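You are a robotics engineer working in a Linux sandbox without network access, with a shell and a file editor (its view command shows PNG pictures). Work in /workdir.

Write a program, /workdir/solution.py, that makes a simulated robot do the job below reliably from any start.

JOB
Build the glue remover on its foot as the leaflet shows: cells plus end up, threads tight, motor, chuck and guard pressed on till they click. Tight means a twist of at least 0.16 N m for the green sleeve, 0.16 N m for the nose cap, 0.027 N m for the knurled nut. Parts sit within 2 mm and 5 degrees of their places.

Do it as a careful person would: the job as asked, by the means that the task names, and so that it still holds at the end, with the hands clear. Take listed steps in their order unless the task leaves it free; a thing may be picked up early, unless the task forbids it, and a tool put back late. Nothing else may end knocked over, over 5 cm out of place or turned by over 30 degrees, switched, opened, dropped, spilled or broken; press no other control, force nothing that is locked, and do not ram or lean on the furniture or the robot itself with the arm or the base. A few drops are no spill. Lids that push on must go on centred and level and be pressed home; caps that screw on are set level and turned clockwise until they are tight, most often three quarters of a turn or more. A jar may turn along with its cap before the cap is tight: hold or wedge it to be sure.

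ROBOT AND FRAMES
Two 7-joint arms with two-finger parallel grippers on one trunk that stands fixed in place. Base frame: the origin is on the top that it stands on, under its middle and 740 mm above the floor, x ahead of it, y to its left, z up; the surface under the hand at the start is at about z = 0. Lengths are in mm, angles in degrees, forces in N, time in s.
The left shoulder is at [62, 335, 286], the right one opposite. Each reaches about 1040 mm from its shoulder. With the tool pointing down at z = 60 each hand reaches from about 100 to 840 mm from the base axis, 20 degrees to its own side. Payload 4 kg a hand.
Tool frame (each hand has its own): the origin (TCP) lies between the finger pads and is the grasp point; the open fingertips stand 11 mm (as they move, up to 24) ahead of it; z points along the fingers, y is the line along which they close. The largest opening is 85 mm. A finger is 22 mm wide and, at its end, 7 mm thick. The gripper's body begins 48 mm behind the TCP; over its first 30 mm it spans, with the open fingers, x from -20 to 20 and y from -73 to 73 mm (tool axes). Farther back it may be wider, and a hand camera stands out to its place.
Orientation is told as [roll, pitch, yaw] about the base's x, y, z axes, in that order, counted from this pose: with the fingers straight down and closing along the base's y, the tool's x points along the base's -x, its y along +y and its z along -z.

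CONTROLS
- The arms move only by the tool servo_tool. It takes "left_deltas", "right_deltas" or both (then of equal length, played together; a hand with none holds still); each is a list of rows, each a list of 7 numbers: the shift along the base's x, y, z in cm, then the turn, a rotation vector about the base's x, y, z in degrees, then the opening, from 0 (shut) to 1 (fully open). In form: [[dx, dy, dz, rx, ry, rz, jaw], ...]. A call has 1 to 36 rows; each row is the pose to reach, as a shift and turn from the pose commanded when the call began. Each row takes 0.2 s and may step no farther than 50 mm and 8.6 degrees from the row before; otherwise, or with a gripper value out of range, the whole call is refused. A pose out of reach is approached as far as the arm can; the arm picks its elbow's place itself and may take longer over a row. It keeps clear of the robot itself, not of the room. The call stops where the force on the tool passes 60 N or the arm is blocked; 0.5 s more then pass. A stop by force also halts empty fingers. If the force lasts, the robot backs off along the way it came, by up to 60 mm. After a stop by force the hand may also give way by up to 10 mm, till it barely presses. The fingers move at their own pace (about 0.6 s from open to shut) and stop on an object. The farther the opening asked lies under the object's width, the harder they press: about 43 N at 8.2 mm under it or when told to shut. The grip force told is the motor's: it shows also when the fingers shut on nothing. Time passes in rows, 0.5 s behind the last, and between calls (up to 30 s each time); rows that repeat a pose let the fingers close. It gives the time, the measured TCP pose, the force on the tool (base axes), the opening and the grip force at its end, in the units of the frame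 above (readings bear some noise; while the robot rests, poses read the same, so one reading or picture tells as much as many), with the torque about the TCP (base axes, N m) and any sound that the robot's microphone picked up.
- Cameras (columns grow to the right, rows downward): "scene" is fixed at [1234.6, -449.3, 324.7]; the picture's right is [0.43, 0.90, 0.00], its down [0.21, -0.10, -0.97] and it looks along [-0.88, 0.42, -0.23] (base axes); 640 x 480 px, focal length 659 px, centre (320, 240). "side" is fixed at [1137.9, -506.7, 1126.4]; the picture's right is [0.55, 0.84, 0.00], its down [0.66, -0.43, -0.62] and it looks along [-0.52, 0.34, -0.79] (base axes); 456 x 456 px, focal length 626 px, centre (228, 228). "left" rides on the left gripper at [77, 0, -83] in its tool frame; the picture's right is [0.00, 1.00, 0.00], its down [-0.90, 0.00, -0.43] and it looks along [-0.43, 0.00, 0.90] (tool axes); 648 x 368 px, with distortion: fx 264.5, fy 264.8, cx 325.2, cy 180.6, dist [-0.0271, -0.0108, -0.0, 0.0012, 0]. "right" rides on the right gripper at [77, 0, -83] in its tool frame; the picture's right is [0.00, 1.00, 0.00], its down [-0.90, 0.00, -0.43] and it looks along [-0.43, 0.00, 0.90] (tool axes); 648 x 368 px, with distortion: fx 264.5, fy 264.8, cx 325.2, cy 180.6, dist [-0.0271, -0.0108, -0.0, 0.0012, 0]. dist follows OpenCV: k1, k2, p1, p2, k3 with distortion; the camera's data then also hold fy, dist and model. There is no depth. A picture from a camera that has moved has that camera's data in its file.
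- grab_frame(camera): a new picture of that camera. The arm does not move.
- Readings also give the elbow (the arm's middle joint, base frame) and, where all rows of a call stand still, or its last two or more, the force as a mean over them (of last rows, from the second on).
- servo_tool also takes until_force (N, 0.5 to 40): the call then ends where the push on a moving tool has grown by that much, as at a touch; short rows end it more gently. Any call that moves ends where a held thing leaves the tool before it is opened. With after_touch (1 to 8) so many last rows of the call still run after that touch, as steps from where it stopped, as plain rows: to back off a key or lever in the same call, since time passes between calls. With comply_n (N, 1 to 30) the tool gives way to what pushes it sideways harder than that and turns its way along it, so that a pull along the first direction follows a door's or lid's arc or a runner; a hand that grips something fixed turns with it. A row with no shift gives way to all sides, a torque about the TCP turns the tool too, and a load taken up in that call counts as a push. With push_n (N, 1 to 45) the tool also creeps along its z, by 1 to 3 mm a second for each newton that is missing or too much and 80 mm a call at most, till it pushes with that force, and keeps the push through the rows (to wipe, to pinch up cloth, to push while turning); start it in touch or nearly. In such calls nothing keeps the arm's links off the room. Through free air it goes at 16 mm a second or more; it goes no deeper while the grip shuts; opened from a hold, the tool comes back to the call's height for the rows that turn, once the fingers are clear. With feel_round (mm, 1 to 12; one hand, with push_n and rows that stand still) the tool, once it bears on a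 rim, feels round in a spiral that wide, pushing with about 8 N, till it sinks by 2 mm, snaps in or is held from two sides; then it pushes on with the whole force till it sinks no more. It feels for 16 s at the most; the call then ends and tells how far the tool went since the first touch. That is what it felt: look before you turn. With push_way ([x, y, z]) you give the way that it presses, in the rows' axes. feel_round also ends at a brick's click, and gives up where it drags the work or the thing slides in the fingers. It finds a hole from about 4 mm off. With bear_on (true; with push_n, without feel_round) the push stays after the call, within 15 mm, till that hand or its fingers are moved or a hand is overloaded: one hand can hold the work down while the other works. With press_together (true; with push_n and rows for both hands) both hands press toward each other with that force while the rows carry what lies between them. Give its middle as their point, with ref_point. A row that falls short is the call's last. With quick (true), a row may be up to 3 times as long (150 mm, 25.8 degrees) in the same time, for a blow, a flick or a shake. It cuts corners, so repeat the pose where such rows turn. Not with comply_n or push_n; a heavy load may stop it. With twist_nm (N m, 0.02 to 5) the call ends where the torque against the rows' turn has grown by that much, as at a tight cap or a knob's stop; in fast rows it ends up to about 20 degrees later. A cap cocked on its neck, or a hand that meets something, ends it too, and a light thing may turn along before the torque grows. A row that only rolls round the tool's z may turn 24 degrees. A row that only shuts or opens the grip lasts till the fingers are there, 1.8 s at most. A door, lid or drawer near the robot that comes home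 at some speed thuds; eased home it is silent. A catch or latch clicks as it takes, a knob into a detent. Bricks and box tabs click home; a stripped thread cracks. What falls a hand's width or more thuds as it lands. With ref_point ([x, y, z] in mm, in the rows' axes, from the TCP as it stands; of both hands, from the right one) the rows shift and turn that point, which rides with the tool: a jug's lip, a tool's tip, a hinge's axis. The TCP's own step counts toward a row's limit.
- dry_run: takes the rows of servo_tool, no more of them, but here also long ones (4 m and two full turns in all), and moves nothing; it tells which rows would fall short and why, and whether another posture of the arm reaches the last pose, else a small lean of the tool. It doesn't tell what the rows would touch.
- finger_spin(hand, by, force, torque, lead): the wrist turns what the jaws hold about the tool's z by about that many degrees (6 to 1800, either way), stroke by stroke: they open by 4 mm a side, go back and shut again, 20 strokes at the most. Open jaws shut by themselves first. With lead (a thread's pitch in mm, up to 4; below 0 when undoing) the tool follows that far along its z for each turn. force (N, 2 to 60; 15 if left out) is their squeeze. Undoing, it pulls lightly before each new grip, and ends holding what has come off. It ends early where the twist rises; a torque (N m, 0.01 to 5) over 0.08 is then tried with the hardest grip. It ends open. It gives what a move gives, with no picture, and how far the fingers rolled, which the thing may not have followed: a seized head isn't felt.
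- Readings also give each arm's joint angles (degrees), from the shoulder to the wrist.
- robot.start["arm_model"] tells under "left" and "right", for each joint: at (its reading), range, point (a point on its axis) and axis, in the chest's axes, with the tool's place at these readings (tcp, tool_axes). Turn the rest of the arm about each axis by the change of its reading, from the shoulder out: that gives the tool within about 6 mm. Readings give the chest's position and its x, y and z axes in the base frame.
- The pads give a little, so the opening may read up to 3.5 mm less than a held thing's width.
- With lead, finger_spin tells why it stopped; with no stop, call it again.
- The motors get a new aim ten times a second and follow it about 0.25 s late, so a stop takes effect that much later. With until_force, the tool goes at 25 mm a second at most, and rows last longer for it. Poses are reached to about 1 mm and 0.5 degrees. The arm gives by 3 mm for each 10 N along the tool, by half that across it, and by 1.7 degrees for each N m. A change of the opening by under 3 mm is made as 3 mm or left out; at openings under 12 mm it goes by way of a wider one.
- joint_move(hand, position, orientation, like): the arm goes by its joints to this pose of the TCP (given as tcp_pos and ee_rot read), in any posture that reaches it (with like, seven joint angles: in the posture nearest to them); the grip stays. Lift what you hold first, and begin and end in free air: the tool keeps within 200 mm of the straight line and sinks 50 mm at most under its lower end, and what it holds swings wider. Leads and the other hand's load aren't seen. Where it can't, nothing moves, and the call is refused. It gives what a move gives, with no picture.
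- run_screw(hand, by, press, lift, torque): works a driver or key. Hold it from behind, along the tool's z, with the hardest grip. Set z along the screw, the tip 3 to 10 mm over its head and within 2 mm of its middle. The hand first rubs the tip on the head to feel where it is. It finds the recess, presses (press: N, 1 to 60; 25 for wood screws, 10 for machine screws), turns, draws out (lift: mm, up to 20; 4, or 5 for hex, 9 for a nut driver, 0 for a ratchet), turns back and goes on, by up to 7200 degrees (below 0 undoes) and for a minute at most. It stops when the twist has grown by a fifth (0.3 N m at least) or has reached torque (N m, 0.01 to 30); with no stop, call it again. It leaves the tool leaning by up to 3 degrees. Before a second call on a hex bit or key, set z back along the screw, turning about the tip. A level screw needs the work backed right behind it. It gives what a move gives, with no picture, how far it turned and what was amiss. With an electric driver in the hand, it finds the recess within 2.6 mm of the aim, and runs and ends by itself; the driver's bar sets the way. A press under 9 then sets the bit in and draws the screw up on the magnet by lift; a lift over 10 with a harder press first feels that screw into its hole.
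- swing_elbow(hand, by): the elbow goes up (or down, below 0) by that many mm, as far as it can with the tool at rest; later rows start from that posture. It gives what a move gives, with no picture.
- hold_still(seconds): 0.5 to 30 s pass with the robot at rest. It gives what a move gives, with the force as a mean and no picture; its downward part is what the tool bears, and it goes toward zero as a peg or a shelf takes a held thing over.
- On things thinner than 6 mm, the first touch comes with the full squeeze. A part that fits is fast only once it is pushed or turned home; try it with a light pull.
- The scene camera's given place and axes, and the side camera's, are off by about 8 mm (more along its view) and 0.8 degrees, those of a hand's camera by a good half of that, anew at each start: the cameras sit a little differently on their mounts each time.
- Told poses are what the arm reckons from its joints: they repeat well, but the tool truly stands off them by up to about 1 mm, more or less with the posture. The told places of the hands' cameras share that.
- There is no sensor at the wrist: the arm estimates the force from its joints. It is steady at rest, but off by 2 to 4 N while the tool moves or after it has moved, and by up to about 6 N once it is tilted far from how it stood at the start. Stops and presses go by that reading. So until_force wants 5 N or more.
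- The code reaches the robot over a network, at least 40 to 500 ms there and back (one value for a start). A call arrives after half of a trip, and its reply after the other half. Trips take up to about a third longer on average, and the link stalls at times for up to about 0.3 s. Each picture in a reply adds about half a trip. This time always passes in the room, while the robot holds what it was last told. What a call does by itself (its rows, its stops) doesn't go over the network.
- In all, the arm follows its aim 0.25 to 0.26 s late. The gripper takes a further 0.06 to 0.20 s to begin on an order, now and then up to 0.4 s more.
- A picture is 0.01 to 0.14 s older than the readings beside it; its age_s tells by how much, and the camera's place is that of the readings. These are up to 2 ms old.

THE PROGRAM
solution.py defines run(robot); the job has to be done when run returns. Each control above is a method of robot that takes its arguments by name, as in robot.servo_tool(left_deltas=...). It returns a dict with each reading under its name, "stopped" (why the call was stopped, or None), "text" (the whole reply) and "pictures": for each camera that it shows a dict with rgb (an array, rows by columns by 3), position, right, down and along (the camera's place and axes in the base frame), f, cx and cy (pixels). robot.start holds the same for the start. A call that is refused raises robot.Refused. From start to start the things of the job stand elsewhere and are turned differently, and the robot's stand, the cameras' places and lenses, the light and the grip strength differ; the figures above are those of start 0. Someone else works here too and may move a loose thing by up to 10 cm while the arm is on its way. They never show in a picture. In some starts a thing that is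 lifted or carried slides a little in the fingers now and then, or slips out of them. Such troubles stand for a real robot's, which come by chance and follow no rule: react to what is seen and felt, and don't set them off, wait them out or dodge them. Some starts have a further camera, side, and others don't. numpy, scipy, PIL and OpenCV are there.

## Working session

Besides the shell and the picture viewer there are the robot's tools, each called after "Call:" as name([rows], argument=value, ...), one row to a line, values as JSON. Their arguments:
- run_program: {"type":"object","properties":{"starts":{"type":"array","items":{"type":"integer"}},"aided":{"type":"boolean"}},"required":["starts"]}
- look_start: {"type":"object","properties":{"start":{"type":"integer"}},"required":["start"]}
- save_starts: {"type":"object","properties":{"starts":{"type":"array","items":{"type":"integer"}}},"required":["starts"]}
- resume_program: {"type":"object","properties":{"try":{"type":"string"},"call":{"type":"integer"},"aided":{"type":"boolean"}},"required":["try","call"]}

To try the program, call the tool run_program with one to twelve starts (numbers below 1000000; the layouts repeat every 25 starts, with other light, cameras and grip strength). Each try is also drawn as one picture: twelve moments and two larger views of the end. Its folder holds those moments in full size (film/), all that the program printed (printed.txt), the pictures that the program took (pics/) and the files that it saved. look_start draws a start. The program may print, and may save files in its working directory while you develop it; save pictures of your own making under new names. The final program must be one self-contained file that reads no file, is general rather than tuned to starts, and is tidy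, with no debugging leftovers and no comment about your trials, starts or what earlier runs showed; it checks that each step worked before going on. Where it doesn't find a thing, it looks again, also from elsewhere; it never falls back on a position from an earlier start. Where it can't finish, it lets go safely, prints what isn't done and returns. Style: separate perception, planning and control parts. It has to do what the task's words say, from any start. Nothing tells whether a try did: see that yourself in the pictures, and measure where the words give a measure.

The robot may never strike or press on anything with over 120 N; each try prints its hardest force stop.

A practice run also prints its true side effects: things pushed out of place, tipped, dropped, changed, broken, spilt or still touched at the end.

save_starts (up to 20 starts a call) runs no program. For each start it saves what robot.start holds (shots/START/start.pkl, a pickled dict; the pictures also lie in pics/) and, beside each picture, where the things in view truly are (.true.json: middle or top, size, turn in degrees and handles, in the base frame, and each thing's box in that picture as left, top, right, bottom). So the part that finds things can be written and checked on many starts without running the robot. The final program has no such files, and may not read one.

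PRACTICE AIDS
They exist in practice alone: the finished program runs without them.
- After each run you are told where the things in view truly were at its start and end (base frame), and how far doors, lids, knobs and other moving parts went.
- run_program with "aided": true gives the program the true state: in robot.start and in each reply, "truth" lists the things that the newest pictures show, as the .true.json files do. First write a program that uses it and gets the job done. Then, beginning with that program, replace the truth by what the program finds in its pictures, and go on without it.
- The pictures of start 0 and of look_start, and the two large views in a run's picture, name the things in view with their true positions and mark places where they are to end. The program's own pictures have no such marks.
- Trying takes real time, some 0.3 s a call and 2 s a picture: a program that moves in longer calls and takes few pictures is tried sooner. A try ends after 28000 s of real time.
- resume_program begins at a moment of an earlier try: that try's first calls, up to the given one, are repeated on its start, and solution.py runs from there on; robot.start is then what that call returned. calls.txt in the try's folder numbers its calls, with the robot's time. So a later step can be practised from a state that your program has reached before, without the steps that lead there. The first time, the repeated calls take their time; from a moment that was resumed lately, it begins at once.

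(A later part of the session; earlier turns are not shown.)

```bash
cd /workdir; ls; wc -l src/* exp/* tools/*
```

```text
exp
pics
runs
shots
solution.py
src
start0
tools
v
    10 src/00_head.py
    93 src/10_geometry.py
   156 src/20_shapes.py
   108 src/25_parts.py
   283 src/30_vision.py
   169 src/35_search.py
    55 src/40_scene.py
   211 src/50_kinematics.py
    39 src/60_planning.py
    98 src/70_control.py
   100 src/80_looking.py
    58 exp/base.py
    30 exp/d1.py
    18 exp/e1.py
     6 exp/e10.py
    11 exp/e11.py
    13 exp/e12.py
    18 exp/e13.py
     9 exp/e14.py
    14 exp/e15.py
    16 exp/e16.py
    16 exp/e2.py
    30 exp/e3.py
    33 exp/e4.py
    27 exp/e5.py
    30 exp/e6.py
    18 exp/e7.py
    13 exp/e8.py
     4 exp/e9.py
    25 exp/kin.py
    17 exp/log.py
    97 exp/x.py
     5 tools/build.py
    73 tools/dev.py
    28 tools/dims.py
     0 tools/feet.json
    31 tools/lay.py
    14 tools/mont.py
    24 tools/rect.py
    14 tools/rl.py
  2014 total
```

```bash
cd /workdir; cat src/00_head.py src/10_geometry.py src/20_shapes.py src/25_parts.py
```

```text
"""Builds the glue remover on its foot. Lengths are in mm, angles in degrees, forces in N."""

import itertools

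import cv2
import numpy as np
from scipy.ndimage import gaussian_filter1d
from scipy.optimize import least_squares
from scipy.spatial import cKDTree
from scipy.spatial.transform import Rotation
# ======================================================================================
# Geometry
# ======================================================================================

X, Y, Z = np.eye(3)
TOOL_DOWN = np.diag([-1.0, 1.0, -1.0])


def unit(v):
    v = np.asarray(v, float)
    return v / np.maximum(np.linalg.norm(v, axis=-1, keepdims=True), 1e-12)


def norm(v):
    return np.linalg.norm(v, axis=-1)


def turn(rotvec):
    """Rotation matrix of a rotation vector in degrees."""
    return Rotation.from_rotvec(np.array(rotvec, float), degrees=True).as_matrix()


def rotvec(R):
    return Rotation.from_matrix(R).as_rotvec(degrees=True)


def heading(v):
    return float(np.degrees(np.arctan2(v[1], v[0])))


def wrap(angle, period=360.0):
    return (angle + period / 2) % period - period / 2


def angle_between(a, b):
    return float(np.degrees(np.arccos(np.clip(unit(a) @ unit(b), -1, 1))))


def swing(a, b):
    """The smallest rotation that takes direction a to direction b."""
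    axis = np.cross(a, b)
    if norm(axis) < 1e-9:
        axis = np.cross(a, X if abs(unit(a)[0]) < 0.9 else Y)
    return turn(unit(axis) * angle_between(a, b))


class Pose:
    """A place p and axes R (columns). Poses chain with @, and map points when called."""

    def __init__(self, p=(0, 0, 0), R=None):
        self.p = np.array(p, float)
        self.R = np.eye(3) if R is None else np.array(R, float)

    def __matmul__(self, other):
        return Pose(self(other.p), self.R @ other.R)

    def __call__(self, points):
        return np.asarray(points, float) @ self.R.T + self.p

    def __repr__(self):
        return "(%.1f, %.1f, %.1f)" % tuple(self.p)

    @property
    def axis(self):
        return self.R[:, 2]

    @property
    def yaw(self):
        return heading(self.R[:, 0])

    def inv(self):
        return Pose(-self.p @ self.R, self.R.T)

    def local(self, points):
        return (np.asarray(points, float) - self.p) @ self.R

    def shifted(self, shift):
        return Pose(self.p + shift, self.R)

    def turned(self, R, about=None):
        about = self.p if about is None else about
        return Pose(about + R @ (self.p - about), R @ self.R)

    def toward(self, other, share):
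        return Pose(self.p + share * (other.p - self.p), turn(share * rotvec(other.R @ self.R.T)) @ self.R)

    def gap(self, other):
        """Distance and angle to another pose."""
        return float(norm(other.p - self.p)), float(norm(rotvec(other.R @ self.R.T)))


def upright(p, yaw=0.0):
    return Pose(p, turn(Z * yaw))
# ======================================================================================
# Shapes of the things
# ======================================================================================

class Lathe:
    """A turned solid. Each row (r, z, colour) of the profile begins a face; the rows run
    from the bottom round the outside to the top."""

    GRAIN = 0.1

    def __init__(self, profile, at=(0.0, 0.0)):
        self.rz = np.array([row[:2] for row in profile], float)
        self.colours = [row[2] for row in profile]
        self.at = np.array([*at, 0.0])
        along = np.roll(self.rz, -1, 0) - self.rz
        self.normals = unit(np.stack([along[:, 1], -along[:, 0]], 1))
        self.low = self.rz[:, 1].min() - 1
        width, height = int((self.rz[:, 0].max() + 1) / self.GRAIN), int((np.ptp(self.rz[:, 1]) + 2) / self.GRAIN)
        section = np.zeros((height, width), np.uint8)
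        cv2.fillPoly(section, [np.round((self.rz - [0, self.low]) / self.GRAIN).astype(np.int32)], 1)
        self.section = cv2.erode(section, np.ones((5, 5), np.uint8)).astype(bool)

    def contains(self, points):
        points = points - self.at
        col = (np.hypot(points[..., 0], points[..., 1]) / self.GRAIN + 0.5).astype(int)
        row = ((points[..., 2] - self.low) / self.GRAIN + 0.5).astype(int)
        return self.section[row.clip(0, self.section.shape[0] - 1), col.clip(0, self.section.shape[1] - 1)]

    def _ring(self, r, z, spacing):
        count = int(np.clip(2 * np.pi * r / spacing, 12, 120)) // 2 * 2
        angle = (np.arange(count) + 0.5) * 2 * np.pi / count
        out = np.stack([np.cos(angle), np.sin(angle), 0 * angle], 1)
        return self.at + r * out + z * Z, out, 2 * np.pi * r / count

    def edges(self, eye, spacing):
        """Rims and side lines that face the eye, as (points, tangents, weights)."""
        found = []
        for i, (r, z) in enumerate(self.rz):
            if r > 0:
                points, out, length = self._ring(r, z, spacing)
                sight = unit(eye - points)
                before, after = (((n[0] * out + n[1] * Z) * sight).sum(1) for n in self.normals[[i - 1, i]])
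                fold = np.linalg.det(self.normals[[i - 1, i]])
                inner = 1.0 if self.colours[i - 1] != self.colours[i] else 0.3 * abs(fold)
                weight = np.where((before > 0) & (after > 0), inner, ((before > 0) != (after > 0)) * (fold > 0))
                found.append((points, np.cross(Z, out), weight * length))
            end = self.rz[(i + 1) % len(self.rz)]
            normal, e = self.normals[i], eye - self.at
            if normal[0] > 0.2 and r > 0 and np.hypot(*e[:2]) > 1e-6:
                cosine = (normal[0] * r + normal[1] * (z - e[2])) / (normal[0] * np.hypot(*e[:2]))
                if abs(cosine) < 1:
                    length = norm(end - self.rz[i])
                    count = max(1, round(length / spacing))
                    share = (np.arange(count)[:, None] + 0.5) / count
                    for side in (-1, 1):
                        out = turn(Z * (heading(e) + side * np.degrees(np.arccos(cosine))))[:, 0]
                        a, b = self.at + r * out + z * Z, self.at + end[0] * out + end[1] * Z
                        found.append((a + share * (b - a), np.tile(unit(b - a), (count, 1)),
                                      np.full(count, length / count)))
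        return found

    def faces(self, spacing):
        """Samples of the surface, as (points, normals, areas, colour)."""
        found = []
        for i, start in enumerate(self.rz):
            along = self.rz[(i + 1) % len(self.rz)] - start
            count = max(1, round(norm(along) / spacing))
            for share in (np.arange(count) + 0.5) / count:
                r, z = start + share * along
                if r > 0:
                    points, out, length = self._ring(r, z, spacing)
                    found.append((points, self.normals[i, 0] * out + self.normals[i, 1] * Z,
                                  np.full(len(points), length * norm(along) / count), self.colours[i]))
        return found


class Slab:
    """A box of one colour, with its middle at a pose."""

    def __init__(self, size, pose, colour):
        self.half, self.pose, self.colour = np.array(size, float) / 2, pose, colour

    def contains(self, points):
        return (np.abs(self.pose.local(points)) < self.half - 0.2).all(-1)

    def edges(self, eye, spacing):
        found, e = [], self.pose.local(eye)
        for k, (a, b) in itertools.product(range(3), itertools.product((-1, 1), repeat=2)):
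            i, j = (k + 1) % 3, (k + 2) % 3
            facing = int(a * e[i] > self.half[i]) + int(b * e[j] > self.half[j])
            if facing:
                count = int(np.clip(2 * self.half[k] / spacing, 1, 50))
                points = np.zeros((count, 3))
                points[:, i], points[:, j] = a * self.half[i], b * self.half[j]
                points[:, k] = ((np.arange(count) + 0.5) / count * 2 - 1) * self.half[k]
                found.append((self.pose(points), np.tile(self.pose.R[:, k], (count, 1)),
                              np.full(count, 2 * self.half[k] / count * (1.0 if facing == 1 else 0.6))))
        return found

    def faces(self, spacing):
        found = []
        counts = np.clip(np.round(2 * self.half / spacing), 1, 24).astype(int)
        for k, side in itertools.product(range(3), (-1, 1)):
            ticks = [[side] if i == k else (np.arange(n) + 0.5) / n * 2 - 1 for i, n in enumerate(counts)]
            points = self.pose(np.array(list(itertools.product(*ticks))) * self.half)
            area = 4 * self.half.prod() / self.half[k] / len(points)
            found.append((points, np.tile(side * self.pose.R[:, k], (len(points), 1)),
                          np.full(len(points), area), self.colour))
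        return found


def disc(r, low, high, colour, at=(0.0, 0.0)):
    return Lathe([(0, low, colour), (r, low, colour), (r, high, colour), (0, high, colour)], at)


class Shape:
    """Solids, and circles drawn on their tops: marks are (x, y, z, r, weight)."""

    def __init__(self, solids, marks=(), spacing=2.0):
        self.solids, self.marks, self.spacing = solids, marks, spacing
        faces = [face for solid in solids for face in solid.faces(spacing * 1.3)]
        self.points, self.normals, self.areas = (np.concatenate([f[k] for f in faces]) for k in range(3))
        self.colours = np.concatenate([np.full(len(f[0]), COLOURS.index(f[3])) for f in faces])
        self.low, self.high = self.points.min(0), self.points.max(0)
        self.middle = (self.low + self.high) / 2
        self.reach = float(norm(self.points - self.middle).max())
        self.march = np.linspace(0.7, 2 * self.reach, 50)

    def contains(self, points):
        return np.any([solid.contains(points) for solid in self.solids], 0)

    def hides(self, points, eye):
        """Which points this shape hides from the eye."""
        probes = points[:, None] + unit(eye - points)[:, None] * self.march[:, None]
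        return self.contains(probes).any(1)

    def outline(self, eye):
        """Edges seen from the eye: points, tangents and weights, in the shape's frame."""
        found = [edge for solid in self.solids for edge in solid.edges(eye, self.spacing)]
        for x, y, z, r, weight in self.marks:
            if eye[2] > z:
                count = int(np.clip(6 * r, 12, 40)) // 2 * 2
                angle = np.arange(count) * 2 * np.pi / count
                out = np.stack([np.cos(angle), np.sin(angle), 0 * angle], 1)
                found.append(([x, y, z] + r * out, np.cross(Z, out), np.full(count, weight * 2 * np.pi * r / count)))
        points, tangents, weights = (np.concatenate([f[k] for f in found]) for k in range(3))
        keep = weights > 0.01
        keep[keep] = ~self.hides(points[keep], eye)
        return points[keep], tangents[keep], weights[keep]

    def skin(self, eye):
        """Surface samples seen from the eye: points, colours and weights."""
        facing = (self.normals * unit(eye - self.points)).sum(1)
        keep = facing > 0.35
        keep[keep] = ~self.hides(self.points[keep], eye)
        return self.points[keep], self.colours[keep], (self.areas * facing)[keep]
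# Each colour is a mix of rows: mean and spread of its tint (see tints_of) from the mat's, and share.
TINTS = {
    "mat": [(0, 0, -.05, .025, .025, .22, .9), (0, -.01, -.65, .035, .035, .3, .1)],
    "table": [(.38, -.61, .23, .025, .04, .22, .9), (.39, -.62, -.4, .035, .05, .3, .1)],
    "block": [(.42, -.51, .1, .04, .06, .22, .85), (.43, -.5, -.7, .04, .07, .3, .15)],
    "white": [(.2, -.24, .5, .035, .06, .25, .85), (.17, -.21, -.2, .04, .06, .3, .15)],
    "metal": [(.17, -.18, .25, .04, .04, .42, .75), (.08, -.08, -.4, .05, .05, .3, .15), (.3, -.36, -.2, .07, .12, .35, .1)],
    "black": [(.18, -.19, -1.0, .04, .05, .4, .68), (.06, -.04, -1.6, .07, .07, .45, .22), (.34, -.47, -1.4, .07, .16, .5, .1)],
    "purple": [(.36, .31, -.58, .13, .12, .33, .41), (.42, .54, -.83, .07, .07, .26, .4), (.25, .03, .03, .08, .1, .28, .19)],
    "pine": [(.02, -.33, -.11, .09, .1, .42, .3), (-.34, -.46, -.66, .13, .06, .24, .4), (-.13, -.37, -.4, .09, .05, .23, .3)],
    "green": [(-.76, -.92, -.5, .09, .07, .27, .6), (-.53, -.76, -.46, .17, .13, .45, .3), (-1.1, -1.1, -1.5, .17, .14, .42, .1)],
    "orange": [(.83, -.82, -.42, .05, .1, .35, .46), (.9, -1.03, -.7, .05, .13, .3, .28), (.71, -.55, -.22, .06, .1, .36, .26)],
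    "brass": [(.4, -1.01, -.37, .05, .11, .33, .48), (.32, -.72, -.26, .06, .15, .56, .4), (.49, -1.3, -.9, .06, .21, .33, .12)]}
GROUND = ("mat", "table", "block")
COLOURS = ["any", *TINTS]

MAT_TOP, PLATE_TOP, BLOCK_TOP = 0.3, 13.3, 16.0
SCREWS = np.array([[x, y, PLATE_TOP + 0.4] for x in (-45.25, 45.25) for y in (-28.15, 28.15)])
POCKET_OFFSET, PIN_OFFSET = 9.7, 13.0

FOOT = Shape(
    [Slab((110, 76, PLATE_TOP), Pose(Z * PLATE_TOP / 2), "metal"),
     Lathe([(0, 13.3, "any"), (23, 13.3, "black"), (23, 21, "black"), (20.2, 21, "black"),
            (20.2, 29.2, "black"), (0, 29.2, "black")])],
    [(*screw, 1.55, 3.0) for screw in SCREWS] + [(side * POCKET_OFFSET, 0, 29.3, 9.3, 0.5) for side in (-1, 1)], 3.0)
CELL = Shape(
    [Lathe([(0, 0, "metal"), (8.85, 0, "purple"), (8.85, 33.9, "purple"), (7.0, 33.9, "white"), (3.45, 33.9, "metal"),
            (3.45, 35, "metal"), (0, 35, "metal")])], spacing=1.6)
BRIDGE = Shape(
    [disc(19.7, 0, 8, "white")] + [disc(1.2, 8, 16, "brass", (0, side * PIN_OFFSET)) for side in (-1, 1)]
    + [Slab((28, 5, 0.2), Pose(Z * 8.1), "brass")])
BOARD = Shape(
    [disc(19.5, 0, 1.6, "pine")],
    [(0, side * PIN_OFFSET, 1.6, r, 1.5) for side in (-1, 1) for r in (1.63, 3.46)]
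    + [(side * 9, 0, 4.2, 3.0, 1.0) for side in (-1, 1)])
CUP = Shape(
    [Lathe([(0, 4, "orange"), (16.2, 4, "orange"), (16.2, 0, "orange"), (19.4, 0, "orange"), (19.4, 14.9, "orange"),
            (14.9, 15, "orange"), (14.35, 14.2, "orange"), (14.35, 7.1, "orange"), (0, 7.1, "orange")])],
    [(0, side * PIN_OFFSET, 7.1, 1.6, 2.5) for side in (-1, 1)])
MOTOR = Shape(
    [Lathe([(0, 0, "black"), (13.5, 0, "black"), (13.85, 3.6, "metal"), (13.85, 37.4, "metal"), (5, 38, "metal"),
            (5, 40.8, "metal"), (1.4, 40.8, "metal"), (1.4, 56.7, "metal"), (0, 56.7, "metal")])])
SLEEVE = Shape(
    [Lathe([(21, 0, "green"), (23.05, 0, "green"), (23.05, 72, "green"), (21.8, 72, "green"), (21.7, 78, "green"),
            (20.3, 78, "green")])], spacing=3.0)
CAP = Shape(
    [Lathe([(22, 0, "black"), (24, 0, "black"), (24, 11.6, "black"), (7.4, 16.3, "black"), (7.4, 18.8, "black"),
            (5.35, 18.8, "black"), (5.35, 13, "black"), (22, 8, "black")])])
CHUCK = Shape(
    [Lathe([(1.5, 0, "brass"), (5.75, 0, "brass"), (5.75, 16, "brass"), (3.8, 16, "brass"), (3.8, 22, "brass"),
            (2.9, 24, "brass"), (1.6, 24, "brass")])], spacing=1.2)
ROD = Shape([disc(1.5, 0, 50, "metal")], spacing=1.5)
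NUT = Shape(
    [Lathe([(4.2, 0, "metal"), (7.05, 0, "metal"), (7.05, 8.9, "metal"), (4.5, 11.9, "metal"), (1.6, 11.9, "black"),
            (1.6, 8, "black"), (4.2, 7, "black")])], spacing=1.0)
GUARD = Shape(
    [Lathe([(7.5, 0, "white"), (10.1, 0, "white"), (9.3, 5, "white"), (9.25, 67.7, "white"), (7.3, 70, "white"),
            (0, 70, "white"), (0, 68, "white"), (7.5, 68, "white")])])
BLOCK = Shape([Slab((220, 56, BLOCK_TOP), Pose(Z * BLOCK_TOP / 2), "block")], spacing=5.0)
LEAFLET = Shape([Slab((420, 305, 1), Pose([0, -22, 132.5], turn(X * 60.3)), "white")], spacing=8.0)
LEAFLET_STAND = Shape([Slab((420, 190, 2), Pose([0, 2, 1]), "any")], spacing=12.0)
POST = Shape([disc(56, 0, 280, "any")], spacing=12.0)

# The table top in the frame of the foot, which is bolted to it. Walls stand behind it and to its left.
TABLE_LOW, TABLE_HIGH = np.array([-700.0, -370.0]), np.array([700.0, 480.0])



class Part:
    """A part of the kit. It ends with its bottom at the height seat, offset along the foot's x.
    stand is its place on the parts block, if it has one."""

    def __init__(self, name, shape, colours, seat, offset=0.0, rolls=False, keyed=False, stand=None):
        self.name, self.shape, self.colours, self.seat, self.offset = name, shape, colours, seat, offset
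        self.rolls, self.keyed, self.stand = rolls, keyed, stand
        self.radius, self.height = float(shape.solids[0].rz[:, 0].max()), float(shape.solids[0].rz[:, 1].max())
        self.centre = float(np.average(shape.points[:, 2], weights=shape.areas))

    def resting(self, way, p=(0, 0, 0), yaw=0.0):
        """The pose with the part's middle over p, on a top at p's height; way is up, down or side."""
        R = turn(Z * yaw) @ turn(Y * {"up": 0, "side": 90, "down": 180}[way])
        lift = {"up": 0.0, "side": self.radius, "down": self.shape.high[2]}[way]
        return Pose(np.array(p, float) + Z * lift - (R @ self.shape.middle) * [1, 1, 0], R)

    def reversed(self, pose):
        """The part end for end, at the same place."""
        if way_of(pose) == "side":
            return pose.turned(turn(Z * 180), pose(Z * self.centre))
        return pose.turned(turn(pose.R[:, 1] * 180), pose(Z * self.shape.high[2] / 2))


def way_of(pose):
    return "up" if pose.axis[2] > 0.7 else "down" if pose.axis[2] < -0.7 else "side"


PARTS = [
    Part("first cell", CELL, ("purple",), 18.0, -POCKET_OFFSET, rolls=True),
    Part("second cell", CELL, ("purple",), 18.0, POCKET_OFFSET, rolls=True),
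    Part("contact bridge", BRIDGE, ("white",), 49.0, keyed=True),
    Part("round board", BOARD, ("pine", "metal"), 57.0, keyed=True, stand=(-75, 0, 25)),
    Part("motor cup", CUP, ("orange",), 58.6, keyed=True),
    Part("motor", MOTOR, ("metal", "black"), 66.0, rolls=True),
    Part("green sleeve", SLEEVE, ("green",), 22.0, rolls=True),
    Part("nose cap", CAP, ("black",), 94.0),
    Part("brass chuck", CHUCK, ("brass",), 114.0, rolls=True),
    Part("steel rod", ROD, ("metal",), 124.0, rolls=True, stand=(85, 0, 3)),
    Part("knurled nut", NUT, ("metal",), 130.0, rolls=True),
    Part("rod guard", GUARD, ("white",), 110.0, rolls=True)]
```

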